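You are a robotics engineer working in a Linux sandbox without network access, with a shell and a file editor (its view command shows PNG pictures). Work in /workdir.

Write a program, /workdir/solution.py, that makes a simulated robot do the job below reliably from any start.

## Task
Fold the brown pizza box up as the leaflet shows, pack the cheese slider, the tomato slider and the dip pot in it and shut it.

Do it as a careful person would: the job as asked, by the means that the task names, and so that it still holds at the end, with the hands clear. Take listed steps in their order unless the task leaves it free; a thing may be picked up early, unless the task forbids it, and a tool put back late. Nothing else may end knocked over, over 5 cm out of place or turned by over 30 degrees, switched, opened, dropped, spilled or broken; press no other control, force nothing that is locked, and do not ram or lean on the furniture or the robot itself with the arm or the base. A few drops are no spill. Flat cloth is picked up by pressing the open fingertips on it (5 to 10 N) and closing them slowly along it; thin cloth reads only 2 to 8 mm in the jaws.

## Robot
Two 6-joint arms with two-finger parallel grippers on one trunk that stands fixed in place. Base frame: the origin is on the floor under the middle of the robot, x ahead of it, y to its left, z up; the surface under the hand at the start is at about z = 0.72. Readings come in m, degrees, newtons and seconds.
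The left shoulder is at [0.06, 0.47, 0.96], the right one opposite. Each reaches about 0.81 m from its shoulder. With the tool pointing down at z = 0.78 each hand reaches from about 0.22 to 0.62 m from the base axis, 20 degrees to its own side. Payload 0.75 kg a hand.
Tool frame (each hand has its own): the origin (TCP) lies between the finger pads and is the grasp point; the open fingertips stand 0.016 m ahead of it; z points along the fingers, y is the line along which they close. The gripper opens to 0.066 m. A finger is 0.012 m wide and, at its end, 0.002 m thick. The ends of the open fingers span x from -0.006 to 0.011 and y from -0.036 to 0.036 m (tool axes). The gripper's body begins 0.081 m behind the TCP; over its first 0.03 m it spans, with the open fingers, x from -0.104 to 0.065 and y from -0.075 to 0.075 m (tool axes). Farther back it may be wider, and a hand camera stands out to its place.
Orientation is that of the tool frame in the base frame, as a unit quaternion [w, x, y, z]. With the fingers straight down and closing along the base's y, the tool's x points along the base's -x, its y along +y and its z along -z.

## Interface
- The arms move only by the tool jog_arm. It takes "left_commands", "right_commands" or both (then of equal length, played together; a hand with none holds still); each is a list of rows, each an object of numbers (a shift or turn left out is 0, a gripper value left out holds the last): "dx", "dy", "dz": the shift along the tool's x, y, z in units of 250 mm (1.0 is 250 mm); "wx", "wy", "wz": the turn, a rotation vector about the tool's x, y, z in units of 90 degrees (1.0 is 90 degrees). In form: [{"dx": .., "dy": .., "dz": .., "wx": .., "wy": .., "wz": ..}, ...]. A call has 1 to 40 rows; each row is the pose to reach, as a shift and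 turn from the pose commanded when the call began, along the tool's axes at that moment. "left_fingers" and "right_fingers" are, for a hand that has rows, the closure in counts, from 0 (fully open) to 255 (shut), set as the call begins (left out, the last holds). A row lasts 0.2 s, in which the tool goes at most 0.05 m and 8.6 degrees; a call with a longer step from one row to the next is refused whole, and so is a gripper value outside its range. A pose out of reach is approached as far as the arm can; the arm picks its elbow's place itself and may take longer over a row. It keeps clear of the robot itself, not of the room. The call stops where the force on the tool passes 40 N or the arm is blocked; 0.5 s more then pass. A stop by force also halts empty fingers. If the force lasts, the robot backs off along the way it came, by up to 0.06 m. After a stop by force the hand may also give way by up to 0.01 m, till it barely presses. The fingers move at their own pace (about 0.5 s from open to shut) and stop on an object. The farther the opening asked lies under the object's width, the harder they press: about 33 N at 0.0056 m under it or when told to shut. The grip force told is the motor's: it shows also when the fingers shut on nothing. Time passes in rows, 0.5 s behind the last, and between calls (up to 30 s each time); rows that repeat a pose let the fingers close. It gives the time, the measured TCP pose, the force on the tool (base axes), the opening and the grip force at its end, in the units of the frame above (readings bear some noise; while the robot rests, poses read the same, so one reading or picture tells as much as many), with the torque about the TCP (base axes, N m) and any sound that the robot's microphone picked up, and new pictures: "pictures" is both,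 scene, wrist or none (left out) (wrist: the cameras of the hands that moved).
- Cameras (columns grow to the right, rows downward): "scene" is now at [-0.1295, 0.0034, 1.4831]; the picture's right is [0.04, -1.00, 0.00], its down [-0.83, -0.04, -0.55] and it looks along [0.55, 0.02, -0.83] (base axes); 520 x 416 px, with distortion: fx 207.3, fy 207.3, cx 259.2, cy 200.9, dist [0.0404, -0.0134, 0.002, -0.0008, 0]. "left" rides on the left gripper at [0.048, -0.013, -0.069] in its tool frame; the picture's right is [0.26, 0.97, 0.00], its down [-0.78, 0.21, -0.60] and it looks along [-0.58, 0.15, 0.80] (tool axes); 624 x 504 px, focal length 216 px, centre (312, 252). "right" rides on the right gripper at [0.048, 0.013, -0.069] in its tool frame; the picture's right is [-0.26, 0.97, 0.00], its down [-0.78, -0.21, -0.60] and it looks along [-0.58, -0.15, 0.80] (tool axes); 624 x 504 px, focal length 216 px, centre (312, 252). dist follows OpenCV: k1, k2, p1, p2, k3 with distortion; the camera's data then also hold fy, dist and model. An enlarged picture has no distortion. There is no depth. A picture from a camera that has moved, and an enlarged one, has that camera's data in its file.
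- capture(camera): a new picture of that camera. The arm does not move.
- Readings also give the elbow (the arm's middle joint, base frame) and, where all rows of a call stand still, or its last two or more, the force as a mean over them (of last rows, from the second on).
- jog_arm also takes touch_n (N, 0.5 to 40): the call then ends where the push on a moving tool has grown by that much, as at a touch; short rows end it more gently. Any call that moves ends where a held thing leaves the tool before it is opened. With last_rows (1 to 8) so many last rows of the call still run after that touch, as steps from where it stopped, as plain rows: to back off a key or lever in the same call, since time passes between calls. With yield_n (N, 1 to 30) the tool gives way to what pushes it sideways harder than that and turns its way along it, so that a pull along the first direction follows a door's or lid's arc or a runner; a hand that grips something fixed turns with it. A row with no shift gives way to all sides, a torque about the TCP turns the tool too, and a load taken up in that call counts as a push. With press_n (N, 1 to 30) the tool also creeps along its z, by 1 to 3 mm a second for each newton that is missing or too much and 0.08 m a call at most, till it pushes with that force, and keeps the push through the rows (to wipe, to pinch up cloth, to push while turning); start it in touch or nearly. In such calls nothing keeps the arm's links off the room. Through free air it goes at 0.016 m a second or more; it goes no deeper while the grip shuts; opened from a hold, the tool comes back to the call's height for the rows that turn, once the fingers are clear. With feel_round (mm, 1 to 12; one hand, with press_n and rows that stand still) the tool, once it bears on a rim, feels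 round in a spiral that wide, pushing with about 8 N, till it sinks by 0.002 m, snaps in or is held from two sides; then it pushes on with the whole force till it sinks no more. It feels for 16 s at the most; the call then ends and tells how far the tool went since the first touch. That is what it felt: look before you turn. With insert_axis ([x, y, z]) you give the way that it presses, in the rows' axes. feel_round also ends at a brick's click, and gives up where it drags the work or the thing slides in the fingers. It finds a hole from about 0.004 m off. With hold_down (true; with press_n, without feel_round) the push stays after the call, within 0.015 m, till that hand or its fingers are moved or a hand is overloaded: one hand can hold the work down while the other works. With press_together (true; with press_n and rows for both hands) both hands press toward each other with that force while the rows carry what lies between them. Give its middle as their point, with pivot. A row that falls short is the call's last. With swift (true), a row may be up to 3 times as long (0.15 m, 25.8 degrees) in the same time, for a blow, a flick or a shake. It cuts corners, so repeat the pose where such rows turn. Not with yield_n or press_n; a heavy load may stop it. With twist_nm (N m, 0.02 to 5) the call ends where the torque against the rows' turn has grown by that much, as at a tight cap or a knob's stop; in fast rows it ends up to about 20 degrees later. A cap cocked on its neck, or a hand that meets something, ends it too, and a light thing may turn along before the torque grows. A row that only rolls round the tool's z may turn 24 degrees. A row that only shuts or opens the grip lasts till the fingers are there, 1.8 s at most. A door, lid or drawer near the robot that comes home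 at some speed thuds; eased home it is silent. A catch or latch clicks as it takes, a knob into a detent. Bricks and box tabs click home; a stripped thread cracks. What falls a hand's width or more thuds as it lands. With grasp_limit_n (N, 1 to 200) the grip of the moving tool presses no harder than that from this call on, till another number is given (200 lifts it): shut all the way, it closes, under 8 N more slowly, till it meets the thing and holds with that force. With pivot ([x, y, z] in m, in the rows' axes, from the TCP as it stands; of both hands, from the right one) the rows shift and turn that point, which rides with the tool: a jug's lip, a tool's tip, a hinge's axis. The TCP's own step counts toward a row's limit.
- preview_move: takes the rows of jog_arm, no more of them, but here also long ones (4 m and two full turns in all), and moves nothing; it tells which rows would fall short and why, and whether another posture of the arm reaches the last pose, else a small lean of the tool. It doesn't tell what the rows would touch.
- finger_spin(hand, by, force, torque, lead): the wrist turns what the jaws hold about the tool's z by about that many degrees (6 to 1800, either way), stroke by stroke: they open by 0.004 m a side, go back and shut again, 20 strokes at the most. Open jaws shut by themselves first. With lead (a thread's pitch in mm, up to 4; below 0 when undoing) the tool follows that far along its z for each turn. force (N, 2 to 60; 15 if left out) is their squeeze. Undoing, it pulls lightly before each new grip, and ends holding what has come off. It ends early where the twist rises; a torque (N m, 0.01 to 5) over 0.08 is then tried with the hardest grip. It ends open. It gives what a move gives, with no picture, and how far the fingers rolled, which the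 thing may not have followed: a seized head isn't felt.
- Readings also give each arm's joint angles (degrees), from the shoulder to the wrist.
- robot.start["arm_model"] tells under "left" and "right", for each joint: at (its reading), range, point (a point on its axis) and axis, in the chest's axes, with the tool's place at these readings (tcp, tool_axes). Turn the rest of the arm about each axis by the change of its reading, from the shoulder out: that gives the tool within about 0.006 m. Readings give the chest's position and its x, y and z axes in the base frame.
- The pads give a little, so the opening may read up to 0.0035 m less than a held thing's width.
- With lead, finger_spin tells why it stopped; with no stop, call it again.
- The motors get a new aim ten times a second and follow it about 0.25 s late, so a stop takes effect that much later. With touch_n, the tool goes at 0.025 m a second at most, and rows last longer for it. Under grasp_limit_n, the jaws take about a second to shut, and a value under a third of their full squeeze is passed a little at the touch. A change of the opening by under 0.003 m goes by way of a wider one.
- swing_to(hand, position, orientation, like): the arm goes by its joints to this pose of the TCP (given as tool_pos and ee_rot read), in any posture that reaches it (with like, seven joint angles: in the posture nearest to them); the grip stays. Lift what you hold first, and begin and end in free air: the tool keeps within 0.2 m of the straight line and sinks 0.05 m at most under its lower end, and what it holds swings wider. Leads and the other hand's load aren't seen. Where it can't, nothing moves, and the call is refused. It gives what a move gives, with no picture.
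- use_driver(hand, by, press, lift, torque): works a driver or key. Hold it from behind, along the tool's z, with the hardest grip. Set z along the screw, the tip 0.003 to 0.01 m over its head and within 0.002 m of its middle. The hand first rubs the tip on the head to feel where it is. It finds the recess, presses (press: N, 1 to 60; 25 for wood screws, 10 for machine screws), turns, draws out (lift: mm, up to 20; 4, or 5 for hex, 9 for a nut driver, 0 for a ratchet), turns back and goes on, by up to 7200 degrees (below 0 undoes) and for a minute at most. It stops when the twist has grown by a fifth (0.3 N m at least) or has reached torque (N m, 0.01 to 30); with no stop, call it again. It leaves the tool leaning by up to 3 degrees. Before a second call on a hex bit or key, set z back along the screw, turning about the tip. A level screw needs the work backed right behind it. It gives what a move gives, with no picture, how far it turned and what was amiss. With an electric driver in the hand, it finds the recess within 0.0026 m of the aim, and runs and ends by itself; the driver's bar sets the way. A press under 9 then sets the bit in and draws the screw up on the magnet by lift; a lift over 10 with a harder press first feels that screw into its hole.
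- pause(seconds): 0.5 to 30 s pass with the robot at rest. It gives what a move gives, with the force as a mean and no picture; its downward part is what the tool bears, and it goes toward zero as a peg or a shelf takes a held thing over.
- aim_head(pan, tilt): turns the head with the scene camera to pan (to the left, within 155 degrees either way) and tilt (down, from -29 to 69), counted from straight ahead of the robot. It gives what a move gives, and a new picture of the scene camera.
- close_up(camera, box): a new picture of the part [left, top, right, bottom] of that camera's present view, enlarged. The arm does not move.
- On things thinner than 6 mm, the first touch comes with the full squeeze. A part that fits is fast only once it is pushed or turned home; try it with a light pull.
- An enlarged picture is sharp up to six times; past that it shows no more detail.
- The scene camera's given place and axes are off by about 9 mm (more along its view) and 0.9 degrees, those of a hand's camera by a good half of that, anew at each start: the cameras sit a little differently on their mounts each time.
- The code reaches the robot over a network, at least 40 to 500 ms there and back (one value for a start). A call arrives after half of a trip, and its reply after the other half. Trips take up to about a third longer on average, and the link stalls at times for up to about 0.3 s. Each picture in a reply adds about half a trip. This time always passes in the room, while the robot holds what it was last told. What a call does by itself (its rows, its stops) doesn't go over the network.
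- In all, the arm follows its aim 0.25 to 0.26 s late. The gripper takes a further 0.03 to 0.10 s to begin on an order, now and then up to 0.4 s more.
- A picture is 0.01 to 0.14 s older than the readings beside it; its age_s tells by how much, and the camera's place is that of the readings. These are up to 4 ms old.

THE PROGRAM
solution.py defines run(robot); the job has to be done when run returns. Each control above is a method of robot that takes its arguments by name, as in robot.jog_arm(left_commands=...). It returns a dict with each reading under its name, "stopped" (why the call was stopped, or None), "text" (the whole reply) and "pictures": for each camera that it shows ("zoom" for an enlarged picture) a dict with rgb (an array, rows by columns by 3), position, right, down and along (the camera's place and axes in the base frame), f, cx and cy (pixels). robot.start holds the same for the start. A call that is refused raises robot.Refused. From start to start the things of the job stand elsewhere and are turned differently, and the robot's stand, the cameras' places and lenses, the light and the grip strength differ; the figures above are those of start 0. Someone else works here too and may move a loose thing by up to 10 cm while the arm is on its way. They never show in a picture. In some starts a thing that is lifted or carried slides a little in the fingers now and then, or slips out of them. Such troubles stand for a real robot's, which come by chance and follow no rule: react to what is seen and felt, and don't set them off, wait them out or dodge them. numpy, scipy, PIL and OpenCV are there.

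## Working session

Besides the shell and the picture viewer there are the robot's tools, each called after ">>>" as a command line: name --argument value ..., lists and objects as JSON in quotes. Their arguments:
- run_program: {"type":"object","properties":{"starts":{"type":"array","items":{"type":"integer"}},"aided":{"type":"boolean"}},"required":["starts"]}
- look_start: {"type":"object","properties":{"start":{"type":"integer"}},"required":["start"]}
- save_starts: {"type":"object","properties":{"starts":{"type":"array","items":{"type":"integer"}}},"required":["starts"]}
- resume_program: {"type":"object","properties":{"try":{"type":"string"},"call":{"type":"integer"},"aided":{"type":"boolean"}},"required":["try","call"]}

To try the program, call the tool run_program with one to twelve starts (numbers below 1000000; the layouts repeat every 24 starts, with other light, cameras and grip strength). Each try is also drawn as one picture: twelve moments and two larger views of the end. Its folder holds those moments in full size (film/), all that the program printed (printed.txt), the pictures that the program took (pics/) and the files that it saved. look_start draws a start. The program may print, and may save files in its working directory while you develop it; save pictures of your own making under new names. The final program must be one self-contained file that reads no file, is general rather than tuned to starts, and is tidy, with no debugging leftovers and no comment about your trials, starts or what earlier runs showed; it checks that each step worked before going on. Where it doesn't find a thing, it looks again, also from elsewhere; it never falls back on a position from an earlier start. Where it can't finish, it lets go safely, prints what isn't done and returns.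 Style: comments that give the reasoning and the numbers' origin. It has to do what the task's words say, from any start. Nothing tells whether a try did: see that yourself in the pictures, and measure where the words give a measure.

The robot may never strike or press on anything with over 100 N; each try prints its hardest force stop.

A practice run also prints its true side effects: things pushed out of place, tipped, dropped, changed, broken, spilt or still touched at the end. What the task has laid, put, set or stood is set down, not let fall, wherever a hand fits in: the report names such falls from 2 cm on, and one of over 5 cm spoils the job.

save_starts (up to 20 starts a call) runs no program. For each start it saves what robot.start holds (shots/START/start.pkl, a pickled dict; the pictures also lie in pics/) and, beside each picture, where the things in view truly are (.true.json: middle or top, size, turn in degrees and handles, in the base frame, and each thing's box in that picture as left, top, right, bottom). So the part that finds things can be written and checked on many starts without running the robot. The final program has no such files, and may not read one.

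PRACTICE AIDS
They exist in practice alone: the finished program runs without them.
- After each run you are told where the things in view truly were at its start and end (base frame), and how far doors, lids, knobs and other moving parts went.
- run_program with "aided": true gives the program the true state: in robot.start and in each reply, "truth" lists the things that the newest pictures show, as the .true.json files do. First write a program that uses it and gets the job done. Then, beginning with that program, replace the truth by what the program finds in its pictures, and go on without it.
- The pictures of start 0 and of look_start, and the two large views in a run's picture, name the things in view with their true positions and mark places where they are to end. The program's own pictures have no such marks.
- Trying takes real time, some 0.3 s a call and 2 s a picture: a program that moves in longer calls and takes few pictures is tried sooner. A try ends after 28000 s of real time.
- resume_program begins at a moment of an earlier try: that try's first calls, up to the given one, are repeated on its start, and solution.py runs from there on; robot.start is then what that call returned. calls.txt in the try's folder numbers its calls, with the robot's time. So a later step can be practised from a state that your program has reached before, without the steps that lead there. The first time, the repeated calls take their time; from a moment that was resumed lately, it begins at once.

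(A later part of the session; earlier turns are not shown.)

```bash
cd /workdir; sed -n 290,560p src/f_fold.py
```

```text
                       fold_force(angle, 0, 176, reach) * crease.normal(angle) - EDGE_PUSH * crease.radial(angle), 3)

        ways = [way(0, first), way(5, first), way(8, frame(R[:, 2], first[:, 1])), way(9, R)]
        self.engage_edge(arm, first, ways[0].tip, ways[0].force, crease.out)
        return ways + [way(angle, R) for angle in range(12, 34, 3)]

    def overbend(self, name, rest):
        """How far to bend a crease for it to rest at 'rest': further each time that it has stayed short."""
        now, last = self.box.angles[name], self.peaks.get(name, 0)
        more = min((rest - now) / 0.64, 15) if last and now > rest_after(last) - 20 else 0
        self.peaks[name] = max(peak_for(rest), last + more)
        return self.peaks[name]

    def raise_panel(self, name, rest, dwell=0):
        """Fold a panel up from the table and past its place."""
        peak, crease, start = self.overbend(name, rest), self.box.crease(name), self.box.angles[name]
        alongs = np.linspace(-1, 1, 5) * {'side': 70, 'wing': 32, 'flap': 64}[name[:4]]
        hold, arm, first, (R, swing, along) = self.plan_lift(
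            name, lambda *how: self.edge_stroke(name, 0, peak, *how), alongs, (100, 120, 140, 155))
        self.press(hold)
        if start < 3:
            self.trace(arm, name, self.start_lift(arm, first, R, crease, PANELS[name].reach, along))
            tip = arm.pose()[0]
            self.move(arm, Way(tip, R), Way(tip + crease.out * 18, R))
            start = 6
        steps = self.edge_stroke(name, start, peak, R, swing, along)
        self.engage_edge(arm, R, steps[0][1].tip, steps[0][1].force, crease.out)
        self.trace(arm, name, [way for _, way in steps])
        self.box = self.box.folded({name: rest_after(peak)})
        if dwell:
            self.take(self.robot.pause(seconds=dwell))
        back = [way for box, way in steps if box.angles[name] > rest_after(peak) - 20][::-3]
        self.move(arm, *[Way(way.tip, way.R, step=20) for way in back[1:]])

    def ear_stroke(self, name, peak, lean, flip):
        """Box and way for each step that turns a pinched ear, the wrist leaning toward the ear's crease.

        The jaws reach 13 mm down and cross the top edge 39 mm from the crease, which leaves the inner finger
        room up to 156 degrees. On the way they bring the side wall to 87 degrees, where the ear's lower edge
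        still clears the card under it.
        """
        side, steps = PANELS[name].parent, []
        start, upright = self.box.angles[name], self.box.angles[side]
        for angle in np.linspace(start, peak, int((peak - start) / 5.9) + 2):
            box = self.box.folded({name: angle, side: np.interp(angle, [start, start + 25], [upright, 87])})
            crease = box.folded({side: min(box.angles[side] + 5, 87)}).crease(name)
            up = crease.along * np.sign(crease.along[2])
            z = np.multiply.outer(sin(lean), crease.radial(angle)) - np.multiply.outer(cos(lean), up)
            u, v = np.sign(PANELS[name].hinge)
            steps.append((box, Way(box.at(u * (88.2 + 39), v * 150.2, CARD / 2, name) + z * 13,
                                   frame(z, np.multiply.outer(flip, crease.normal(angle))))))
        return steps

    def turn_ear(self, name, rest):
        """Pinch an ear and roll the hand about its crease. A mere push would lean the softer side wall over."""
        peak, gap = min(self.overbend(name, rest), 156), 20 if name == 'back ear+' else 30
        lean, flip = np.tile(np.arange(-15, 28, 3.0), 2), np.repeat([1, -1], 15)
        steps = self.ear_stroke(name, peak, lean, flip)
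        boxes, ways = zip(*[steps[k] for k in np.linspace(0, len(steps) - 1, 7).astype(int)])
        tips, R = (np.stack(part, 1) for part in list(zip(*ways))[:2])
        u, v = np.sign(PANELS[name].hinge)
        spots = [(a, b) for a in (-40, 0, 40, 55) for b in (-40, 0, 40) if np.hypot(a - 75 * u, b - 70 * v) > 125]
        spots += [(a, b) for a in (165, 178, 193) for b in (30, 55, 68, 82)]
        work, hold = self.team([(self.rate(arm, R, tips, 20, boxes, [name, PANELS[name].parent], abs(lean) / 5),
                                 self.pressing_plans(self.other(arm), spots, list(boxes[::3]))) for arm in self.arms])
        arm, steps = work.arm, self.ear_stroke(name, peak, lean[work.index], flip[work.index])
        self.press(hold, 16)
        first = steps[0][1]
        self.hover(arm, first.tip - first.R[:, 2] * 32, first.R, gap)
        self.move(arm, first)
        self.pinch(arm)
        self.trace(arm, name, [way for _, way in steps], gap=0, grasp_limit_n=200)
        self.box = self.box.folded({name: rest_after(peak) - 3})
        self.take(self.robot.pause(seconds=15))
        self.move(arm, *[way for box, way in steps[-2::-1] if box.angles[name] > rest_after(peak) - 6])
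        self.release(arm, 24)

    def strip(self, wall, top):
        """The box with its front wall at an angle, and the two creases of the wall top sharing the angle 'top'."""
        return self.box.folded({'front wall': wall, 'wall top': top / 2, 'inner wall': top / 2})

    def strip_stroke(self, R, swing, along):
        """Box and way for each step that raises the front wall, from the free edge of the inner wall on.

        A push out there would fold the wall top over before the wall is up. So as soon as that edge is off
        the table, the finger goes in under it, as near to the wall top as lets the other finger clear the ears.
        """
        foot, steps = self.box.crease('front wall'), []
        walls = np.linspace(max(self.box.angles['front wall'], 22), 89, 12)
        for wall, top, lever in [(0, 0, 51.5), (0, 34, 51.5)] + [(wall, 22, 6) for wall in walls]:
            box = self.strip(wall, top)
            finger = box.crease('inner wall').point(top / 2, lever, along)
            steps.append((box, Way(finger - outer_finger(R, foot.out, FOLD_GAP), R,
                                   0.8 * fold_force(wall, 0, 196, 68) * foot.normal(wall))))
        return steps

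    def raise_strip(self):
        hold, arm, first, (R, swing, along) = self.plan_lift('front wall', self.strip_stroke, STRIP_SPOTS,
                                                             (110, 130, 150))
        self.press(hold)
        ways, out = [way for _, way in self.strip_stroke(R, swing, along)[2:]], self.box.axes()[0]
        edge = self.box.at(204.8, along, 0, 'inner wall')
        if edge[2] < TABLE + 5:
            start = self.start_lift(arm, first, R, self.strip(0, 0).crease('wall top'), 58.3, along)
        else:
            beside = edge - outer_finger(R, out, FOLD_GAP) + out * 12
            self.hover(arm, beside + UP * 15, R, FOLD_GAP)
            start = [Way(beside - UP * min(edge[2] - TABLE - 1, 20), R)]
        self.trace(arm, 'front wall', start + [ways[0]._replace(force=-3 * out, step=7)] + ways[1:])
        self.box = self.strip(rest_after(89), 15)
        self.take(self.robot.pause(seconds=12))
        tip = ways[-1].tip
        self.move(arm, *[Way(tip + out * ahead + UP * up, R, step=15) for ahead, up in ((35, 5), (65, 35), (70, 70))])

    def tuck_stroke(self, side, flip, along):
        """Box, way and opening for each step that folds the wall top over and the inner wall down.

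        The inner finger first presses hard just inside the wall top, which bends that alone, then goes out on
        the inner wall and leads it down. The hand leans outward, so that the other finger gets behind the front
        wall; closing, it keeps that from springing back, and the wall top ends up between the two.
        """
        out, steps = self.box.axes()[0], []
        rest = [self.box.angles[name] for name in STRIP]
        # The three angles, how far out on the inner wall the finger is, the hand's lean and its downward push.
        keys = [(78, 14, 12, 35, 28, 0), (86, 22, 19, 35, 28, 1), (88, 34, 27, 35, 28, 2), (88, 47, 29, 35, 30, 3),
                (88, 57, 30, 34, 33, 3), (88, 58, 30, 24, 35, 5), (88, 60, 30, 15, 35, 7), (88, 72, 36, 14, 33, 10),
                (88, 82, 46, 16, 29, 10), (88, 86, 58, 21, 22, 8), (89, 86, 68, 30, 13, 5), (89, 86, 72, 44, 4, 2)]
        keys = [(*rest, 34, 28, 0)] * 2 + keys
        for k, (wall, top, inner, lever, lean, push) in enumerate(keys):
            box, R = self.box.folded(dict(zip(STRIP, (wall, top, inner)))), tilted(out, lean + 0 * side, side, flip)
            crease, foot = box.crease('inner wall'), box.crease('front wall')
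            finger = crease.point(inner, lever, along)
            if k < 2:       # down beside the free edge, then in under it
                finger += out * (20 * crease.radial(inner) @ out + 12) + UP * 25 * (k == 0)
            gap = 56
            if k > 1 and top + inner > 80:
                gap = (finger - foot.point(wall, 0)) @ foot.normal(wall) / cos(lean + wall - 90) + 1
            steps.append((box, Way(finger + outer_finger(R, out, gap), R, -UP * push), gap))
        return steps

    def tuck_strip(self):
        side, flip = np.tile(np.arange(-28, 29, 2.0), 2), np.repeat([0, 180], 29)
        spots, options = [(a, b) for a in (-60, -45, -30) for b in (-40, -20, 0, 20, 40)], []
        for along in (50,):
            steps = self.tuck_stroke(side, flip, along)
            boxes, ways, _ = zip(*[steps[k] for k in np.linspace(0, len(steps) - 1, 7).astype(int)])
            tips, R = (np.stack(part, 1) for part in list(zip(*ways))[:2])
            options += [([plan._replace(index=(plan.index, along)) for plan in self.rate(
                arm, R, tips, 40, boxes, STRIP, abs(abs(side) - 20) / 3)],
                self.pressing_plans(self.other(arm), spots, [box for box, _, _ in steps[2:11]])) for arm in self.arms]
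        work, hold = self.team(options)
        arm, (i, along) = work.arm, work.index
        steps = self.tuck_stroke(side[i], flip[i], along)
        self.press(hold)
        self.hover(arm, *steps[0][1][:2], steps[0][2])
        for _, way, gap in steps[1:]:
            self.trace(arm, 'front wall', [way], gap=gap)
        self.box, self.heard, arm.holding = self.strip(90, 180), '', False
        self.seat_tabs(arm, along, steps[-1][1].R)
        self.release(arm, 30)

    def seat_tabs(self, arm, along, R):
        """Squeeze the foot of the inner wall home.

        The tabs are 2 mm too long to pass and scrape over the base. A slight lift eases that,
        and an outward pull adds to the squeeze.
        """
        out, gap = self.box.axes()[0], self.opening(arm)
        self.trace(arm, 'front wall', [Way(self.box.at(93 - gap / 2, along, 9), R, -UP * 3)] * 3, gap=gap + 2)
        for pull in (0, 3, 5, 7, 0, 7, 9, 0, 9, 11):
            gap = self.opening(arm)
            tip = self.box.at(96 - gap / 2, along, 12)
            self.trace(arm, 'front wall', [Way(tip, R, UP * 3 + out * pull if gap > 11 else NO_FORCE)] * 4, gap=0)
            if 'click' in self.heard:
                return
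        raise Miss('the tabs did not click')

    def bring(self, place, slack=6):
        """Slide the box to a place: by a wall if one stands, else flat."""
        walls = ('side-', 'side+', 'front wall') if self.box.ground == 'base' else ('front wall',)
        walls = [name for name in walls if self.box.angles[name] > 60]
        self.insist('slide the box to where the hands have room',
                    lambda: norm((self.box.place - place) * [1, 1, 2.5]) < slack,
                    lambda: self.shift(place, walls) if walls else self.drag(place))

    def fold(self, name, rest, slack, how, **options):
        self.insist(f'fold the {name}', lambda: self.box.angles[name] > rest - slack,
                    lambda: how(name, rest, **options))

    def fold_sides(self):
        for name, wish, slack in (('side-', (311, -191, 45), 16), ('side+', (345, -215, 42), 6)):
            if self.box.angles[name] < 82:
                self.bring(self.best_place(wish, [self.box.folded({name: angle}) for angle in (0, 45, 60, 85)], 8), slack)
                self.fold(name, 85, 3, self.raise_panel, dwell=10)

    def fold_ears(self):
        """Once the ear next to the robot's plate is in, the box can come nearer to the left arm."""
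        way = self.ear_stroke('back ear+', 90, np.array([9.0]), np.array([1]))[0][1]
        R = tilted(self.box.axes()[1], np.array([30.0]), 0.0, 90.0)
        self.bring(self.best_place((378, -205, 46), [self.box], 5, [(self.right, 20, way.tip, way.R)],
                                   [(self.left, 0, self.box.at(u, 80)[None], R) for u in (180, 195)]))
        self.fold('back ear+', 91, 10, self.turn_ear)
        self.bring(self.best_place((305, -160, 47), [self.box], 12))
        for name in ('front ear+', 'front ear-', 'back ear-'):
            self.fold(name, 91, 10, self.turn_ear)

    def fold_front(self):
        R = tilted(self.box.axes()[0], np.array([10, 15]), np.array([-3, 20]))
        works = [(self.left, FOLD_GAP, np.array([self.box.at(193, v)] * 2), R) for v in STRIP_SPOTS]
        self.bring(self.best_place((310, -175, 48), [self.box], 8, works))
        self.insist('raise the front wall', lambda: self.box.angles['front wall'] > 42, self.raise_strip, 3)
        self.save('strip')
        self.insist('lock the front wall', lambda: self.box.angles['inner wall'] > 75, self.tuck_strip, 1)

    def pitched(self, pitch, place):
        """The box with its lid flat on the table and its nose up."""
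        return Box(place, 'lid', self.box.angles | {'back wall': pitch})

    def rock_up(self):
        """Fold the back wall by tipping the rest of the box up about its crease.

        The box stays nose up, as far as the crease keeps its bend. So it can slide on over the things in
        front of it, which brings its lid out from under the robot's plate, flat and in reach.
        """
        start, peak = self.box.place, 97
        end = self.best_place((500, -20, 45), [self.pitched(NOSE_UP - 5, start)], 12)
        pitches = np.r_[np.linspace(0, peak, 13), np.linspace(peak, NOSE_UP, 7)[1:]]
        shares = np.interp(np.maximum.accumulate(pitches), [0, 20, 45, peak], [0, 0.5, 0.95, 1])
        boxes = [self.pitched(pitch, start + (end - start) * share) for pitch, share in zip(pitches, shares)]
        arm, ways = self.take_hold(boxes, ['front wall'], 38, 200)
        self.trace(arm, ('back wall', 'lid', 'back ear+', 'side+', 'side-', 'front wall', 'inner wall'), ways[:13])
        self.box = boxes[-1]
        self.take(self.robot.pause(seconds=10))
        self.move(arm, *ways[13:-1])
        self.release(arm, 32)
        self.move(arm, ways[-1])

    def fold_lid(self):
        for name, wish, rest in (('wing-', (495, -10, 45), 82), ('flap', (495, -10, 45), 98), ('wing+', (525, -40, 43), 82)):
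            self.bring(self.best_place(wish, [self.box.folded({name: angle}) for angle in (0, 45, 60, 85)], 8), 14)
            self.fold(name, rest, 6, self.raise_panel, dwell=10)
            self.save(name)

    def rock_down(self):
        """Put the box back on its base. The lid rises as the nose comes down, and passes the robot's plate."""
        start, pitch = self.box.place, self.box.angles['back wall']

        def tipped(tip, place):
            return Box(place, 'lid', self.box.angles, tip)

        end = self.best_place((380, -135, 45), [tipped(pitch, start)], 12)
        middle = self.best_place((2 * start + end) / 3, [tipped(pitch / 2, start)], 12)
        places = np.r_[np.linspace(start, middle, 4)[:-1], np.linspace(middle, end, 5)]
        boxes = [tipped(pitch * share, place) for share, place in zip((0, 0.17, 0.33, 0.5, 0.63, 0.76, 0.88, 1), places)]
        self.note('down', start, middle, end, [round(min(s.distance(rim_points(b)).min() for s in self.room())) for b in boxes])
        arm, ways = self.take_hold(boxes, ['front wall'], 38, 200)
        self.move(arm, *ways[:-1], rest=1)
        self.box = Box(end, 'base', self.box.angles)
        self.release(arm, 32)
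        self.move(arm, ways[-1])
```

```bash
cd /workdir; cat dev/harness.py dev/t1.py dev/t2.py dev/mk.py dev/crash.py dev/dry.py dev/feas.py
```

```text
import pickle, time
np.set_printoptions(precision=1, suppress=True, linewidth=200)
TRUE={'left side':'side-','right side':'side+','left front ear':'front ear-','right front ear':'front ear+','left back ear':'back ear-','right back ear':'back ear+','left lid wing':'wing-','right lid wing':'wing+','lid flap':'flap'}
SHORT=lambda k:''.join(w[0] for w in k.split()).upper()+k[-1]*(k[-1] in'+-')
I=lambda v:'['+' '.join('%.0f'%x for x in v)+']'
class Counter:
    def __init__(s,robot,n=0): s._r=robot; s.start=robot.start; s.Refused=robot.Refused; s.n=n; s.known={}; s.fresh={}
    def __getattr__(s,k):
        f=getattr(s._r,k)
        def g(**a):
            r=f(**a); s.n+=1; s.learn(r); return r
        return g
    def learn(s,r):
        s.last=r.get('truth')
        for t in r.get('truth') or []:
            k=t['name'].replace('brown pizza box','').strip() or 'base'; k=TRUE.get(k,k); s.known[k]=s.fresh[k]=t
def true_box(fresh,box):
    ang={k:t['now'] for k,t in fresh.items() if 'now' in t and k in PANELS}; b=box.folded(ang); P=[];Q=[]
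    for k,t in fresh.items():
        if k=='base': P.append(b.at(0,0,1.5,'base')); Q.append(t['centre'])
        elif k in PANELS and k in('side+','side-','front wall','back wall','lid','flap'): P.append(b.crease(k).middle); Q.append(t['pivot'])
    if len(P)<3: return b,None
    P=np.array(P);Q=np.array(Q)*1000+[0,0,.5]; p=P[:,:2]-P[:,:2].mean(0); q=Q[:,:2]-Q[:,:2].mean(0)
    a=np.arctan2(np.sum(p[:,0]*q[:,1]-p[:,1]*q[:,0]),np.sum(p*q)); R=rot(2,a)[:2,:2]
    return b.moved(np.r_[Q[:,:2].mean(0)+R@(b.place[:2]-P[:,:2].mean(0)),b.place[2]+np.degrees(a)]),abs(Q[:,2]-P[:,2]).max()
def known_things(T):
    o={}
    for k in('cheese slider','tomato slider','dip pot'):
        if k in T: c=np.array(T[k]['centre'])*1000; o[k]=Slab([(28*cos(a),28*sin(a)) for a in range(0,360,45)],46,t=np.r_[c[:2],TABLE])
    if 'order tray' in T: t=T['order tray']; o['tray']=Slab(rectangle(-50,50,-135,135),9,rot(2,np.radians(t['yaw'])),np.r_[np.array(t['centre'][:2])*1000,TABLE])
    if 'pizza box leaflet' in T: c=np.array(T['pizza box leaflet']['centre'])*1000; yaw=T['pizza box leaflet']['yaw']
    else: c=np.array([420,-500,853.]); yaw=-135
    R=rot(2,np.radians(yaw))@rot(0,np.radians(54)); o['leaflet']=Slab(rectangle(-210,210,-200,164),60,R,c-R[:,2]*60)
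    return o
class Dev(TOP):
    def __init__(s,robot,state=None):
        s.log=open('log.txt','w'); s.rec=[]; s.shots=[]; s.off=np.zeros(3); s.fine=s.both=False
        c=Counter(robot); c.learn(robot.start)
        if state: c.start=state['stub']
        super().__init__(c)
        if state:
            for arm,d in zip(s.arms,state['arms']): arm.__dict__.update(d)
            s.box=Box(*state['box']); s.robot.n=state['n']; s.things={k:Slab(*v) for k,v in state['things'].items()}
            s.__dict__.update({{'shift':'off'}.get(k,k):v for k,v in state['more'].items()}); s.scene=View(state['scene'],None,None); s.scene.R,s.scene.eye=s.camera(s.scene,s.errors)
    def say(s,*a): print(s.robot.n,*a,file=s.log,flush=True)
    def save(s,name):
        v=s.scene; R,e=v.told
        pickle.dump(dict(arms=[a.__dict__ for a in s.arms],box=(s.box.place,s.box.ground,s.box.angles),n=s.robot.n,things={k:(t.corners,t.thickness,t.R,t.t) for k,t in s.things.items()},
            more={k:getattr(s,k) for k in('errors','off','items','peaks') if hasattr(s,k)},scene=dict(right=R[:,0],down=R[:,1],along=R[:,2],position=e/1000,f=v.focal[0],cx=v.centre[0],cy=v.centre[1],dist=v.lens,rgb=None)),open(f'state_{name}.pkl','wb'))
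        s.say('STATE',name,'t=%.0f'%s.reply.get('t',0))
    def take(s,r):
        for l in r['text'].split('\n'):
            if getattr(s,'reply',None) is not None and l and not l.startswith(('t:','left_','right_','chest','head pan','left joints allow','right joints allow','stops so far','picture','scene','left:','right:','truth','zoom')): s.say('|',l[:220])
        return super().take(r)
    def play(s,paths,gaps=None,**k):
        try: super().play(paths,gaps,**k)
        finally:
            for a in paths: s.rec.append((s.robot.n,a.name,a.q,a.measured(),a.sliding,a.force,np.array(s.reply[a.name+'_wrist_force']),a.sent,a.offsets))
            pickle.dump(s.rec,open('rec.pkl','wb'))
    def view(s,picture,arm=None):
        v=super().view(picture,arm)
        s.shots.append(dict(n=s.robot.n,arm=arm and arm.name,pic={k:x for k,x in picture.items() if k!='rgb'},read=[a.read for a in s.arms],gaps=[a.gap for a in s.arms],errors=s.errors,box=s.box and (s.box.place,s.box.ground,s.box.angles),truth=s.robot.last))
        pickle.dump(s.shots,open('shots.pkl','wb')); return v
    def note(s,what,*a):
        if what=='team':
            sc,w,h=a
            if w is None: s.say('team none'); return
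            d=lambda p:f"{p.arm.name[0]} {p.score:.0f} at {I(s.local(p.tips[0])[:2])} z {I(100*(s.box.axes()@p.R.reshape(-1,3,3)[-1][:,2])[:2])}"
            s.say(f'team {sc:.0f} apart {arm_to_arm(w.balls[:,None],h.balls).min():.0f}:',d(w),'|',d(h))
        else: s.say(what,*a)
    def local(s,p): return s.box.axes()@(p-s.box.at(0,0,0))
    def show(s,arm,tag=''):
        p=arm.pose(arm.measured())[0]; A=s.box.axes()
        s.say(' ',tag,arm.name[0],'tip',I(s.local(p)),'err',I(A@(p-arm.pose()[0])),'ff',I(A@arm.force),'F',I(A@s.reply[arm.name+'_wrist_force']),'gap %.1f'%s.opening(arm),'grip',s.reply[arm.name+'_grip_force'])
    def tell(s,tag=''):
        b,dz=true_box(s.robot.fresh,s.box)
        s.say('   T',tag,b.place+s.off,'' if dz is None or dz<2.5 else f'dz {dz:.0f}',' '.join(f"{SHORT(k)}={t['now']:.0f}" for k,t in sorted(s.robot.fresh.items()) if abs(t.get('now',0))>0.5))
        return b
    def peek(s,tag='',cam='scene'):
        s.robot.fresh={}; s.robot.capture(camera=cam); return s.tell(tag)
    def trace(s,arm,name,ways,**k):
        if not s.fine: s.move(arm,*ways,rest=1,**k); s.show(arm,name); return
        for i in range(0,len(ways),s.fine):
            s.robot.fresh={}; s.move(arm,*ways[i:i+s.fine],pictures='both' if s.both else 'scene',**k); k={}; F=s.robot.fresh
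            names=('front wall','wall top','inner wall','side+','side-') if name=='front wall' else (name,) if isinstance(name,str) else name
            s.show(arm,' '.join('%s=%.0f'%(SHORT(n),F[n]['now']) for n in names if n in F))
    def look(s,angles={}):
        s.box=s.box.folded(angles); s.robot.fresh={}
        for a in s.arms: s.hand_view(a)
        s.zoom_view(s.box.at(0,0,20,'base') if s.box.ground=='base' else s.box.at(-200,0))
        b=s.tell('look'); s.box=b.moved(b.place+s.off)
    def begin(s):
        s.scene=s.view(s.robot.start['pictures']['scene']); s.box=find_blank(s.scene); s.things=known_things(s.robot.known)
        s.say('found',s.box.place); s.robot.fresh={}; share=s.calibrate(); b,_=true_box(s.robot.fresh,s.box); s.off=s.box.place-b.place
        s.things=known_things(s.robot.known); s.say('cal share %.2f'%share,s.box.place,'off truth',s.off,list(s.things))
        for e in(s.errors[:12],s.errors[12:24]): s.say(e*np.r_[[57.3]*9,[1]*3])
        s.save('cal')
_init=View.__init__
def _vi(s,p,arm,balls): _init(s,p if p['rgb'] is not None else dict(p,rgb=np.zeros((416,520,3),np.uint8)),arm,balls)
View.__init__=_vi
def AB(a,b,h=45): return np.array([(a+b)/2**.5,(a-b)/2**.5,h])
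def run(robot):
    global STATE
    if STATE:
        q=np.radians([np.delete(robot.start[n+'_joint angles'],2)*Arm(n).signs for n in('left','right')])
        STATE=min(STATE,key=lambda st:abs(np.array([a['read'] for a in st['arms']])-q).sum())
    d=Dev(robot,STATE)
    try: test(d)
    except Exception as e:
        import traceback; d.say(traceback.format_exc()[-900:])
    d.say('END t=%.0f'%d.reply.get('t',0))
def test(d):
    if not STATE: d.begin()
    d.fold_sides(); d.save('sides')
    d.fold_ears(); d.save('ears'); d.fine=5
    d.fold_front(); d.save('front'); d.fine=2
    d.insist('raise the back wall', lambda: d.box.angles['back wall'] > 35, d.rock_up, 1)
    d.save('up'); d.fine=0
    d.fold_lid()
    d.insist('set down', lambda: d.box.ground=='base', d.rock_down, 1)
    d.save('down')
def test(d):
    d.fine=0
    d.insist('raise the back wall', lambda: d.box.angles['back wall'] > 25, d.rock_up, 1)
    d.save('up'); d.fine=0
    d.fold_lid()
    d.insist('set down', lambda: d.box.ground=='base', d.rock_down, 1)
    d.save('down')
import sys,glob,pickle,base64,re
# mk.py test.py [state.pkl ...]
s=''.join(open(f).read() for f in sorted(glob.glob('/workdir/src/[a-y]_*.py')))
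top=re.findall(r'^class (\w+)\((?:Watcher|Folder|Packer|Closer|Mover|Tracker|Finder)\)',s,re.M)[-1]
s+=f'TOP={top}\n'+open('/workdir/dev/harness.py').read()+open(sys.argv[1]).read()
if len(sys.argv)>2:
    stub=pickle.load(open('/workdir/shots/1/start.pkl','rb')); stub.pop('arm_model'); stub['text']=''
    for p in stub['pictures'].values(): p['rgb']=None
    S=[dict(pickle.load(open(f,'rb')),stub=stub) for f in sys.argv[2:]]
    s+="\nimport base64\nSTATE=pickle.loads(base64.b64decode('%s'))\n"%base64.b64encode(pickle.dumps(S)).decode(); print('resume call',[st['n'] for st in S])
else: s+='\nSTATE=None\n'
open('/workdir/solution.py','w').write(s)
# runs solution.py against an ideal kinematic robot, to catch crashes before a remote run
import sys,os,pickle,copy
src=open('/workdir/solution.py').read(); G={}; exec(compile(src,'/workdir/solution.py','exec'),G); globals().update(G)
os.makedirs('/tmp/dry',exist_ok=True); os.chdir('/tmp/dry')
class Ideal:
    Refused=RuntimeError
    def __init__(s):
        s.start=pickle.load(open('/workdir/shots/%s/start.pkl'%(sys.argv[1] if len(sys.argv)>1 else 1),'rb')); s.r=dict(s.start,text='',truth=[]); s.arms={h:Arm(h) for h in('left','right')}; s.pose={}
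        for k,h in enumerate(s.arms):
            w,x,y,z=s.r[h+'_ee_rot']; s.put(h,*(STATE[0]['arms'][k]['sent'] if STATE else (np.array(s.r[h+'_tool_pos'])*1000,Rotation.from_quat([x,y,z,w]).as_matrix())))
    def put(s,h,p,R):
        s.pose[h]=p,R; a=s.arms[h]; q=a.solve(p+R@TIP,R)
        if not np.isfinite(q).all(): print('command out of reach',h); return
        s.r[h+'_tool_pos']=list(p/1000); s.r[h+'_ee_rot']=list(np.roll(Rotation.from_matrix(R).as_quat(),1)); s.r[h+'_joint angles']=list(np.insert(np.degrees(q*a.signs),2,0))
    def jog_arm(s,**k):
        for h in s.arms:
            if h+'_commands' in k:
                c=k[h+'_commands'][-1]; p,R=s.pose[h]; s.put(h,p+R@[c['dx'],c['dy'],c['dz']]*250,R@turn(np.array([c['wx'],c['wy'],c['wz']])*np.pi/2))
            if h+'_fingers' in k: s.r[h+'_finger_gap']=np.interp(k[h+'_fingers'],[0,80,160,255],[.066,.045,.024,.002])
        s.r['t']+=0.9+0.2*max(len(k.get(h+'_commands',[])) for h in s.arms); return dict(s.r)
    def pause(s,seconds): s.r['t']+=seconds; return dict(s.r)
    def aim_head(s,**k): return dict(s.r)
    def capture(s,camera): return dict(s.r)
    def close_up(s,camera,box): return dict(s.r,pictures={'zoom':s.start['pictures']['scene']})
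G['Dev'].look=lambda s,angles={},*a,**k: setattr(s,'box',s.box.folded(angles))
G['run'](Ideal()); L=open('log.txt').read().split('\n'); print('\n'.join(l[:200] for l in L[-int(os.environ.get('N',12)):]))
# kinematic dry run of solution.py on a layout: dry.py layout
import sys,os,glob,json
exec(compile(open('/workdir/solution.py').read(),'/workdir/solution.py','exec'))
os.makedirs('/tmp/dry',exist_ok=True); os.chdir('/tmp/dry')
class Fake:
    Refused=RuntimeError
    def __init__(s,n): s.start=pickle.load(open(f'/workdir/shots/{n}/start.pkl','rb'))
    def pause(s,**k): return s.start
class Dry(Dev):
    t=0
    def say(s,*a): print(*a)
    def take(s,r):
        if getattr(s,'reply',None) is None: super().take(r)
    def play(s,paths,gaps=None,**k):
        for a,g in (gaps or {}).items(): a.gap=g
        n=max(map(len,paths.values())); s.t+=0.2*n+0.9
        B={a:a.balls(np.array([q for q,_ in (paths[a]+paths[a][-1:]*n)[:n]] if a in paths else [a.q]*n)) for a in s.arms}
        c=min(clearance(B[a],s.room()).min() for a in paths); m=arm_to_arm(*B.values()).min()
        if not min(c,m)>8: print('   CLOSE room %.0f arms %.0f'%(c,m),[a.name for a in paths],sys._getframe(2).f_code.co_name,sys._getframe(3).f_code.co_name)
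        for a,p in paths.items(): a.q,a.force=p[-1]; a.read=a.q
    def look(s,angles={}): s.box=s.box.folded(angles); s.t+=2
    def show(s,*a): pass
    def trace(s,arm,name,ways,**k): s.move(arm,*ways,**k)
    def opening(s,a): return 3
    def peek(s,*a,**k): return s.box
    def save(s,n): print('--',n,'t=%.0f'%s.t,'cpu %.0f'%time.process_time())
    def hand_view(s,a): pass
    def zoom_view(s,*a): pass
    def begin(s):
        s.box=Box([*np.array(T['brown pizza box']['centre'][:2])*1000,T['brown pizza box']['yaw']-90]); s.things=known_things(T)
        for arm in s.arms:
            for tip,R in s.viewpoints(arm,6): s.fly(arm,tip,R)
            s.park(arm)
        s.save('cal')
for n in map(int,sys.argv[1:]):
    T={}
    for f in glob.glob(f'/workdir/shots/{n}/pics/*.true.json'):
        for t in json.load(open(f))['things']: T.setdefault(t['name'],t)
    print('== layout',n); d=Dry(Fake(n))
    try: test(d)
    except GiveUp as e: print('GIVEUP',e)
exec(open('/workdir/dev/load.py').read())
TOP=[v for k,v in list(globals().items()) if isinstance(v,type) and issubclass(v,Mover)][-1]
def AB(a,b,h=45): return np.array([(a+b)/2**.5,(a-b)/2**.5,h])
class F(TOP):
    def note(s,w,*a): s.noted=a
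def mk(n=0):
    f=F(Still(n)); T=truths(n); src=open('/workdir/dev/harness.py').read(); exec(src[src.index('def known_things'):src.index('class Dev')],globals()); f.things=known_things(T); return f
def why(f,arm,tips,R,gap,boxes,touched=()):
    q=arm.solve(np.array(tips),np.array(R)); o=[]
    for k,(qq,b) in enumerate(zip(q,boxes)):
        if not np.isfinite(qq).all(): o.append('unreach'); continue
        B=arm.balls(qq,gap); d={n:s.distance(B)-RADII for n,s in dict(f.things,plate=PLATE).items()}
        for n,s in b.slabs.items(): x=s.distance(B)-RADII; x[:FINGER_COUNT]+=999 if n in touched else 10; x[:2]=999; d[n]=x
        n=min(d,key=lambda n:d[n].min()); o.append(f"q{np.degrees(qq[[1,3,4,5]]).round().astype(int).tolist()} {n}#{d[n].argmin()}:{d[n].min():.0f}")
    return ' | '.join(o)
```

```bash
cd /workdir; cat src/e_vision.py; cut -c1-170 runs/048_start20/log.txt | grep -v "^ *\(File\|~\|\^\)"
```

```text
# ---------------------------------------------------------------- seeing

def sample(image, pixels):
    return map_coordinates(image, [pixels[..., 1] - 0.5, pixels[..., 0] - 0.5], order=1, mode='nearest')


def edge_samples(spacing=6.0):
    """Points along all panels' rims, on both faces: panel number, place in the flat blank, direction."""
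    found = []
    for number, panel in enumerate(PANELS.values()):
        corners = np.array(panel.corners, float)
        for a, b in zip(corners, np.roll(corners, -1, axis=0)):
            for d in np.arange(3, norm(b - a) - 2, spacing):
                found += [(number, *(a + unit(b - a) * d), z, *unit(b - a), 0) for z in (0, CARD)]
    found = np.array(found)
    return found[:, 0].astype(int), found[:, 1:4], found[:, 4:]


RIM_PANEL, RIM_POINT, RIM_RUN = edge_samples()


def rim_points(box, index=slice(None), shift=0.0):
    R, t = (np.array([getattr(slab, key) for slab in box.slabs.values()])[RIM_PANEL[index]] for key in 'Rt')
    return np.einsum('nij,nj->ni', R, RIM_POINT[index] + shift * RIM_RUN[index]) + t


def finger_outline():
    """Points and directions along the edges of the open fingers that the hand's camera sees against the room."""
    points, runs = [], []
    for s in (1, -1):
        near, far = np.array([8.2, s * (FULL_GAP / 2 + 1.5), TIP[2]]), np.array([-1.6, s * FULL_GAP / 2, TIP[2]])
        flank, face = np.array([0.2, s * 0.45, -1]), np.array([-0.35, s * 0.1, -1])
        for a, b in ((near + flank * 3, near + flank * 22), (far + [7.8, 0, 0], far + [1.5, 0, 0]),
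                     (far + face * 3, far + face * 30)):
            points += [a + (b - a) * f for f in np.linspace(0, 1, 8)]
            runs += [unit(b - a)] * 8
    return np.array(points), np.array(runs)


class View:
    """A picture, its camera, and the robot's own parts that may hide things in it."""

    def __init__(self, picture, arm, balls):
        self.arm, self.balls = arm, balls
        self.read = arm and arm.read
        self.told = (np.column_stack([picture[key] for key in ('right', 'down', 'along')]),
                     np.array(picture['position']) * 1000)
        self.R, self.eye = self.told
        self.focal = np.array([picture['f'], picture.get('fy', picture['f'])])
        self.centre = np.array([picture['cx'], picture['cy']])
        self.lens = picture.get('dist')
        self.rgb = cv2.GaussianBlur(picture['rgb'].astype(np.float32), (0, 0), 0.7)
        self.grey = self.rgb.mean(-1)
        # Red minus blue over the sum: tells brown card from the grey table whatever the shading.
        self.warmth = (self.rgb[..., 0] - self.rgb[..., 2]) / (self.rgb.sum(-1) + 30)

    def project(self, points, pose=None):
        R, eye = pose or (self.R, self.eye)
        d = (points - eye) @ R
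        p = d[..., :2] / np.maximum(d[..., 2:], 1e-3)
        if self.lens is not None:
            k1, k2, p1, p2, k3 = self.lens
            r2, xy = (p ** 2).sum(-1, keepdims=True), p.prod(-1, keepdims=True)
            p = p * (1 + k1 * r2 + k2 * r2 ** 2 + k3 * r2 ** 3) + 2 * xy * [p1, p2] + (r2 + 2 * p ** 2) * [p2, p1]
        return p * self.focal + self.centre

    def rays(self, pixels):
        p = (pixels - self.centre) / self.focal
        return unit(np.concatenate([p, np.ones_like(p[..., :1])], -1)) @ self.R.T

    def shows(self, points, border=8):
        """Whether points are in the picture and not behind the robot."""
        pixels, d = self.project(points), points - self.eye
        far, rays = norm(d), unit(d)
        seen = (pixels > border).all(-1) & (pixels < np.array(self.grey.shape[::-1]) - border).all(-1)
        seen &= (d @ self.R[:, 2] > 20) & (PLATE.range_along(self.eye, rays) > far)
        to_balls = self.balls - self.eye
        wide = np.tile(RADII, len(self.balls) // len(RADII)) + 4
        along = rays @ to_balls.T
        hit = (norm(to_balls) ** 2 - along ** 2 < wide ** 2) & (along > 0) & (along < far[..., None])
        return seen & ~(hit & (norm(to_balls) > wide + 8)).any(-1)

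    def card_range(self, box, pixels):
        rays = self.rays(pixels)
        return np.min([slab.range_along(self.eye, rays) for slab in box.solids()], axis=0)

    def outline(self, box):
        """Rim samples that should show against something other than card: numbers, pixels, outward normals."""
        index = np.flatnonzero(self.shows(rim_points(box)))
        pixels = self.project(rim_points(box, index))
        normals = unit(self.project(rim_points(box, index, 1.0)) - pixels + 1e-9)[:, ::-1] * [1, -1]
        plus, minus = (np.isfinite(self.card_range(box, pixels + normals * d)) for d in (0.8, -0.8))
        normals[plus] *= -1
        index, pixels, normals = (a[plus != minus] for a in (index, pixels, normals))
        open_beyond = np.isinf(self.card_range(box, pixels[:, None] + normals[:, None] * [[3], [7]])).all(1)
        return index[open_beyond], pixels[open_beyond], normals[open_beyond]

    def match(self, box, reach):
        """Where the outline really is, searched within 'reach' pixels: numbers, pixels, normals, share found."""
        index, pixels, normals = self.outline(box)
        steps = np.arange(-reach - 3, reach + 3.1, 0.5)
        line = pixels[:, None] + normals[:, None] * steps[:, None]
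        warmth, grey = sample(self.warmth, line), sample(self.grey, line)
        # A drop in warmth, but not onto the black of the robot.
        drop = (warmth[:, 4:-8] - warmth[:, 8:-4]) * (np.minimum(grey[:, :-12], grey[:, 12:]) > 45)
        best, rows = drop.argmax(1), np.arange(len(index))
        found = (drop[rows, best] > 0.04) & (best > 0) & (best < drop.shape[1] - 1)
        best = np.clip(best, 1, drop.shape[1] - 2)
        a, b, c = (drop[rows, best + k] for k in (-1, 0, 1))
        offset = steps[6:-6][best] + 0.5 * np.clip(0.5 * (a - c) / (a - 2 * b + c - 1e-9), -1, 1)
        return index[found], (pixels + normals * offset[:, None])[found], normals[found], len(index)

    def from_above(self, x, y, height):
        """The picture laid onto a level grid, and which cells it shows."""
        points = np.stack(np.broadcast_arrays(x[:, None], y, TABLE + height), -1)
        pixels = self.project(points).astype(np.float32) - 0.5
        return cv2.remap(self.rgb, pixels, None, cv2.INTER_LINEAR), self.shows(points, 2)


def match_fingers(view, grey, mount, reach):
    """Where the dark fingers' outline lies in the mean of a hand's pictures."""
    points, runs = finger_outline()
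    pixels = view.project(points, mount)
    normals = unit(view.project(points + runs * 0.1, mount) - pixels)[:, ::-1] * [1, -1]
    inside = np.c_[np.full(len(points), 2.0), np.sign(points[:, 1]) * (FULL_GAP / 2 + 6), np.full(len(points), -4.0)]
    normals *= np.sign(np.sum((pixels - view.project(inside, mount)) * normals, axis=1))[:, None]
    steps = np.arange(-reach - 1, reach + 1.01, 0.25)
    profile = sample(grey, pixels[:, None] + normals[:, None] * steps[:, None])
    rise = profile[:, 8:] - profile[:, :-8]
    weight = (np.maximum(rise - 0.6 * rise.max(1)[:, None], 0)
              * (abs(np.arange(rise.shape[1]) - rise.argmax(1)[:, None]) < 8))
    offset = weight @ steps[4:-4] / (weight.sum(1) + 1e-9)
    found = rise.max(1) > 20
    return points[found], (pixels + normals * offset[:, None])[found], normals[found]


def find_blank(view):
    """The flat blank's place in a scene picture, by sliding its shape over the card-coloured cells; or None."""
    cell = 4.0
    x, y = np.arange(0, 900, cell), np.arange(-700, 600, cell)
    rgb, shown = view.from_above(x, y, CARD)
    warmth = (rgb[..., 0] - rgb[..., 2]) / (rgb.sum(-1) + 30)
    shown &= rgb.mean(-1) > 60
    warmth -= np.percentile(warmth[shown], 35)          # the bare table sets the light's colour
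    vote = np.where((warmth > 0.055) & (warmth < 0.24), 1, -1).astype(np.float32) * shown
    best = 0, None
    for heading in range(0, 360, 3):
        shape = np.zeros((201, 201), np.uint8)
        for panel in PANELS.values():
            corners = np.array(panel.corners) @ rot(2, np.radians(heading))[:2, :2].T / cell + 100
            cv2.fillConvexPoly(shape, np.round(corners[:, ::-1]).astype(np.int32), 1)
        kernel = 2.0 * shape - cv2.dilate(shape, np.ones((11, 11)))     # card inside, none in a band around
        score = cv2.filter2D(vote, -1, kernel, borderType=cv2.BORDER_CONSTANT)
        i, j = np.unravel_index(score.argmax(), score.shape)
        if score[i, j] > best[0]:
            best = score[i, j], (x[i], y[j], heading)
    return Box(best[1]) if best[0] * cell ** 2 > 40000 else None      # a third of the blank's area at least


# How far off the calibration's unknowns may be: per arm six joints and the camera's turn and place, then
# the scene camera's turn and place.
ARM_DOUBT = np.r_[np.radians([1, 1, 1, 3, 2, 3]), np.radians([0.6] * 3), [5.0] * 3]
DOUBT = np.r_[ARM_DOUBT, ARM_DOUBT, np.radians([1.0] * 3), [9.0] * 3]


class Watcher(Mover):
    """Adds the cameras: calibration, and following the box through its folds."""

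    def __init__(self, robot):
        super().__init__(robot)
        self.errors = np.zeros(len(DOUBT))
        for arm in self.arms:
            (R, eye), (p, tool) = View(robot.start['pictures'][arm.name], arm, None).told, self.tool_reading(arm)
            arm.mount = Rotation.from_matrix(tool.T @ R).as_matrix(), (eye - p) @ tool

    def arm_errors(self, arm, errors):
        return errors[:12] if arm is self.left else errors[12:24]

    def mount(self, arm, errors):
        e = self.arm_errors(arm, errors)
        return turn(e[6:9]) @ arm.mount[0], arm.mount[1] + e[9:]

    def camera(self, view, errors):
        if view.arm is None:
            return turn(errors[24:27]) @ view.told[0], view.told[1] + errors[27:]
        tip, R = view.arm.pose(view.read + self.arm_errors(view.arm, errors)[:6])
        mount_R, mount_p = self.mount(view.arm, errors)
        return R @ mount_R, tip + R @ (mount_p - TIP)

    def view(self, picture, arm=None):
        view = View(picture, arm, np.concatenate([a.balls(a.measured()) for a in self.arms]))
        view.R, view.eye = self.camera(view, self.errors)
        return view

    def hand_view(self, arm):
        return self.view(self.robot.capture(camera=arm.name)['pictures'][arm.name], arm)

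    def scene_view(self):
        return self.view(self.robot.capture(camera='scene')['pictures']['scene'])

    def zoom_view(self, around, size=260):
        """An enlarged scene picture of about 'size' mm to each side of a point."""
        scene = self.scene
        middle, half = scene.project(around), size * scene.focal[0] / norm(around - scene.eye)
        limits = np.clip(np.r_[middle - [half, half * 0.8], middle + [half, half * 0.8]], 0,
                         np.tile(scene.grey.shape[::-1], 2))
        reply = self.robot.close_up(camera='scene', box=limits.astype(int).tolist())
        return self.view(reply['pictures']['zoom'])

    def fit(self, views, box, reaches, hinges=(), calibrate=False):
        """Fit the box's place, the named hinges and perhaps the calibration to the outlines in the views.

        Returns the box, the calibration and the share of the outline that lies within 2 pixels.
        """
        count = 3 + len(hinges)
        start = np.r_[box.place, [box.angles[name] for name in hinges], np.zeros(len(DOUBT) * calibrate)]
        doubt = np.r_[20, 20, 3, [10] * len(hinges), DOUBT[:len(DOUBT) * calibrate] / 2]
        x = np.r_[start[:count], self.errors[:len(DOUBT) * calibrate]]
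        hands = [[view for view in views if view.arm is arm] for arm in self.arms if calibrate]
        hands = [(group[0], np.mean([view.grey for view in group], axis=0)) for group in hands if group]

        def unpack(x):
            return (Box(x[:3], box.ground, box.angles | dict(zip(hinges, x[3:count]))),
                    x[count:] if calibrate else self.errors)

        def misses(x):
            guess, errors = unpack(x)
            points = rim_points(guess)
            out = [np.sum((view.project(points[index], self.camera(view, errors) if calibrate else None)
                           - pixels) * normals, axis=1) for view, (index, pixels, normals, _) in zip(views, rims)]
            out += [3 * np.sum((view.project(points, self.mount(view.arm, errors)) - pixels) * normals, axis=1)
                    for (view, _), (points, pixels, normals) in zip(hands, fingers)]
            return np.concatenate(out)

        for reach in reaches:
            guess, errors = unpack(x)
            for view in views:
                view.R, view.eye = self.camera(view, errors)
            rims = [view.match(guess, reach) for view in views]
            fingers = [match_fingers(view, grey, self.mount(view.arm, errors), reach) for view, grey in hands]
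            soft = max(0.7, reach / 5)
            for _ in range(4):      # Gauss-Newton with Cauchy weights, so that false edges count for little
                miss = misses(x)
                slopes = np.array([misses(x + step) - miss for step in np.diag(doubt * 1e-3)]).T / 1e-3
                weighted = slopes.T / (1 + (miss / soft) ** 2)
                x = x - doubt * np.linalg.solve(weighted @ slopes + np.eye(len(x)),
                                                weighted @ miss + (x - start) / doubt)
        matched = sum(len(rim[0]) for rim in rims)
        return *unpack(x), np.sum(abs(misses(x)[:matched]) < 2) / max(60, sum(rim[3] for rim in rims))

    def viewpoints(self, arm, count):
        """Poses with unlike wrist angles from which the hand's camera has the blank in the middle of its picture."""
        n = 3000
        tips = self.box.at(30, 0, 0) + self.rng.uniform([-120, -200, 110], [200, 260, 180], (n, 3))
        R = tilted(unit((arm.shoulder - self.box.at(0, 0)) * [1, 1, 0]), self.rng.uniform(-12, 48, n),
                   self.rng.uniform(-35, 35, n), self.rng.uniform(-180, 180, n))
        q = arm.solve(tips, R)
        eye, look = tips + R @ (arm.mount[1] - TIP), R @ unit([-0.25, 0, 0.95])
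        centred = eye + look * ((TABLE - eye[:, 2]) / look[:, 2])[:, None]
        q = q[(joint_room(q) > 5) & (look[:, 2] < -0.6) & (abs(q[:, 5]) < 2.3)
              & (norm(centred - self.box.at(45, 0)) < 75)]
        q = q[self.free_space(arm, q, FULL_GAP) > 45]
        if len(q) < count:
            raise GiveUp(f'the {arm.name} camera cannot get a look at the blank')
        chosen = [abs(q - arm.q).max(1).argmin()]
        while len(chosen) < count:
            chosen.append(norm((q[:, None] - q[chosen]) * [2, 1, 1, 1, 1, 0.5]).min(1).argmax())
        q = q[chosen][np.argsort(q[chosen, 5])]
        return zip(*arm.pose(q if abs(q[0, 5] - arm.q[5]) < abs(q[-1, 5] - arm.q[5]) else q[::-1]))

    def calibrate(self):
        """The readings are degrees off, the work needs millimetres: use the blank as a calibration target."""
        views = [self.zoom_view(self.box.at(0, 0))]
        for arm in self.arms:
            for tip, R in self.viewpoints(arm, 6):
                self.fly(arm, tip, R)
                self.move(arm, rest=1)
                views.append(self.hand_view(arm))
            self.park(arm)
        self.box, self.errors, share = self.fit(views, self.box, (40, 28, 18, 10, 5, 3, 3), calibrate=True)
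        for arm in self.arms:
            arm.offsets = self.arm_errors(arm, self.errors)[:6]
            self.settle(arm)
        return share


266 hold 26 right
271   pinch r tip [90 2 19] err [2 -1 0] ff [0 0 0] F [2 -1 5] gap 8.3 grip 22.6
273   ('back wall', 'lid', 'back ear+', 'side+', 'side-', 'front wall', 'inner wall') r tip [102 -14 181] err [3 1 3] ff [0 0 0] F [1 -1 3] gap 9.2 grip 22.8
280    T look [495.4 -17.5  46.2]  BE+=90 BE-=90 BW=35 FE+=90 FE-=90 FW=90 IW=104 L=-1 S+=89 S-=90 WT=75 W+=1
280 STATE up t=610
280 team 83 apart 51: r 29 at [-248 -124] z [-25 27] | l 24 at [-228 63] z [-18 -43]
287   wing- r tip [-244 -112 27] err [-1 -2 -2] ff [-0 9 -3] F [3 -17 1] gap 43.5 grip 7.0
292   wing- r tip [-248 -44 26] err [0 5 -3] ff [0 5 -6] F [1 -5 5] gap 41.2 grip 2.0
298    T look [496.1 -18.6  45.9]  BE+=90 BE-=90 BW=34 FE+=90 FE-=90 FW=90 IW=102 L=-1 S+=89 S-=89 WT=77 W+=1 W-=95
298 STATE wing- t=658
298 team 44 apart 47: r 18 at [-356 -32] z [28 36] | l -4 at [-200 -12] z [-10 -77]
305   flap r tip [-327 -40 34] err [13 -4 4] ff [9 -0 -3] F [-1 0 -2] gap 40.5 grip 0.0
309 | stopped in row 8 (right hand): the force on the tool passed its limit at 41 N (the readings are from after the stop); the commanded pose is now the measured one
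309 miss fold the flap stopped in row 8 (right hand): the force on the tool passed its limit at 41 N (the readings are from after the stop); the commanded pose is now the
313    T look [497.6 -15.   46.3]  BE-=90 BW=34 FE+=90 FW=90 IW=102 L=-1 S+=89 S-=89 WT=77 W+=1 W-=95
313 team 56 apart 53: r 20 at [-356 -32] z [26 26] | l 6 at [-180 -12] z [-10 -62]
320   flap r tip [-342 -37 28] err [-2 -0 -2] ff [9 -0 -3] F [-14 -2 -1] gap 42.6 grip 4.7
325   flap r tip [-270 -34 18] err [-2 -2 -1] ff [2 -0 -8] F [-6 -0 10] gap 39.9 grip 0.1
331    T look [497.9 -14.2  46.1]  BE+=90 BE-=90 BW=34 F=103 FE+=90 FE-=90 FW=90 IW=102 L=-1 S+=89 S-=89 WT=77 W+=1 W-=95
331 STATE flap t=732
331 hold 30 right
335   pinch r tip [41 -12 125] err [-1 -4 0] ff [0 0 0] F [-9 -0 0] gap 8.8 grip 12.7
341    T look [523.7 -40.4  43.2] dz 3 BE+=90 BE-=90 BW=34 F=103 FE+=90 FE-=90 FW=90 IW=101 L=-1 S+=89 S-=89 WT=78 W+=1 W-=95
341 team 73 apart 33: l 13 at [-216 124] z [-23 -29] | r 30 at [-196 -28] z [14 28]
349   wing+ l tip [-209 116 17] err [3 6 -12] ff [0 -9 -3] F [-3 8 -6] gap 41.9 grip 3.5
354   wing+ l tip [-199 51 25] err [17 -0 -9] ff [0 -5 -6] F [2 7 2] gap 40.0 grip 0.1
360    T look [523.6 -41.5  44.3]  BE+=90 BE-=90 BW=34 F=103 FE+=90 FE-=90 IW=101 L=-1 S+=89 S-=89 WT=78 W-=95
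360 team 76 apart 30: l 15 at [-216 124] z [-24 -26] | r 31 at [-236 -28] z [2 11]
367   wing+ l tip [-210 116 16] err [1 6 -12] ff [-0 -9 -3] F [-1 14 -3] gap 42.7 grip 6.3
372 | stopped in row 22 (left hand): the force on the tool passed its limit at 40 N (the readings are from after the stop); the commanded pose is now the measured one
372 miss fold the wing+ stopped in row 22 (left hand): the force on the tool passed its limit at 40 N (the readings are from after the stop); the commanded pose is now th
376    T look [526.7 -53.2  48.2]  BE+=90 BE-=90 BW=34 F=103 FE+=90 FE-=90 IW=101 L=-1 S+=89 S-=89 WT=78 W+=4 W-=95
376 team none
376 miss fold the wing+ there is no room for both hands
379    T look [526.7 -53.2  48.2]  BE+=90 BE-=90 BW=34 F=103 FE+=90 FE-=90 IW=101 L=-1 S+=89 S-=89 WT=78 W+=4 W-=95
379 team none
379 miss fold the wing+ there is no room for both hands
382    T look [526.7 -53.2  48.2]  BE+=90 BE-=90 BW=34 F=103 FE+=90 FE-=90 IW=101 L=-1 S+=89 S-=89 WT=78 W+=4 W-=95
382 team none
382 miss fold the wing+ there is no room for both hands
385    T look [526.7 -53.2  48.2]  BE+=90 BE-=90 BW=34 F=103 FE+=90 FE-=90 IW=101 L=-1 S+=89 S-=89 WT=78 W+=4 W-=95
385 Traceback (most recent call last):
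    try: test(d)
    d.fold_lid()
    self.fold(name, rest, 6, self.raise_panel, dwell=10)
    self.insist(f'fold the {name}', lambda: self.box.angles[name] > rest - slack,
                lambda: how(name, rest, **options))
    raise GiveUp(f'could not {what}')
<run_path>.GiveUp: could not fold the wing+

385 END t=830
```

```bash
cd /workdir; ls runs/048_start20 runs/048_start20/film; ls runs/048_start20/pics | tail -30; ls; ls /tmp/*.py /tmp/*.png 2>/dev/null | head -80
```

```text
runs/048_start20:
calls.txt
film
film.png
log.txt
pics
printed.txt
rec.pkl
shots.pkl
solution.py
state_flap.pkl
state_up.pkl
state_wing-.pkl

runs/048_start20/film:
00_504s.png
01_531s.png
02_561s.png
03_591s.png
04_625s.png
05_658s.png
06_658s.png
07_693s.png
08_730s.png
09_769s.png
10_810s.png
11_838s.png
410_left.json
410_left.png
411_right.json
411_right.png
412_zoom.json
412_zoom.png
427_left.json
427_left.png
428_right.json
428_right.png
429_zoom.json
429_zoom.png
430_left.json
430_left.png
431_right.json
431_right.png
432_zoom.json
432_zoom.png
433_left.json
433_left.png
434_right.json
434_right.png
435_zoom.json
435_zoom.png
436_left.json
436_left.png
437_right.json
437_right.png
438_zoom.json
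438_zoom.png
dev
pics
runs
shots
solution.py
src
start0
v
/tmp/158_left.png
/tmp/177_left.png
/tmp/a.py
/tmp/all.py
/tmp/it.py
/tmp/m.png
/tmp/p.py
/tmp/smoke.py
/tmp/w.py
```

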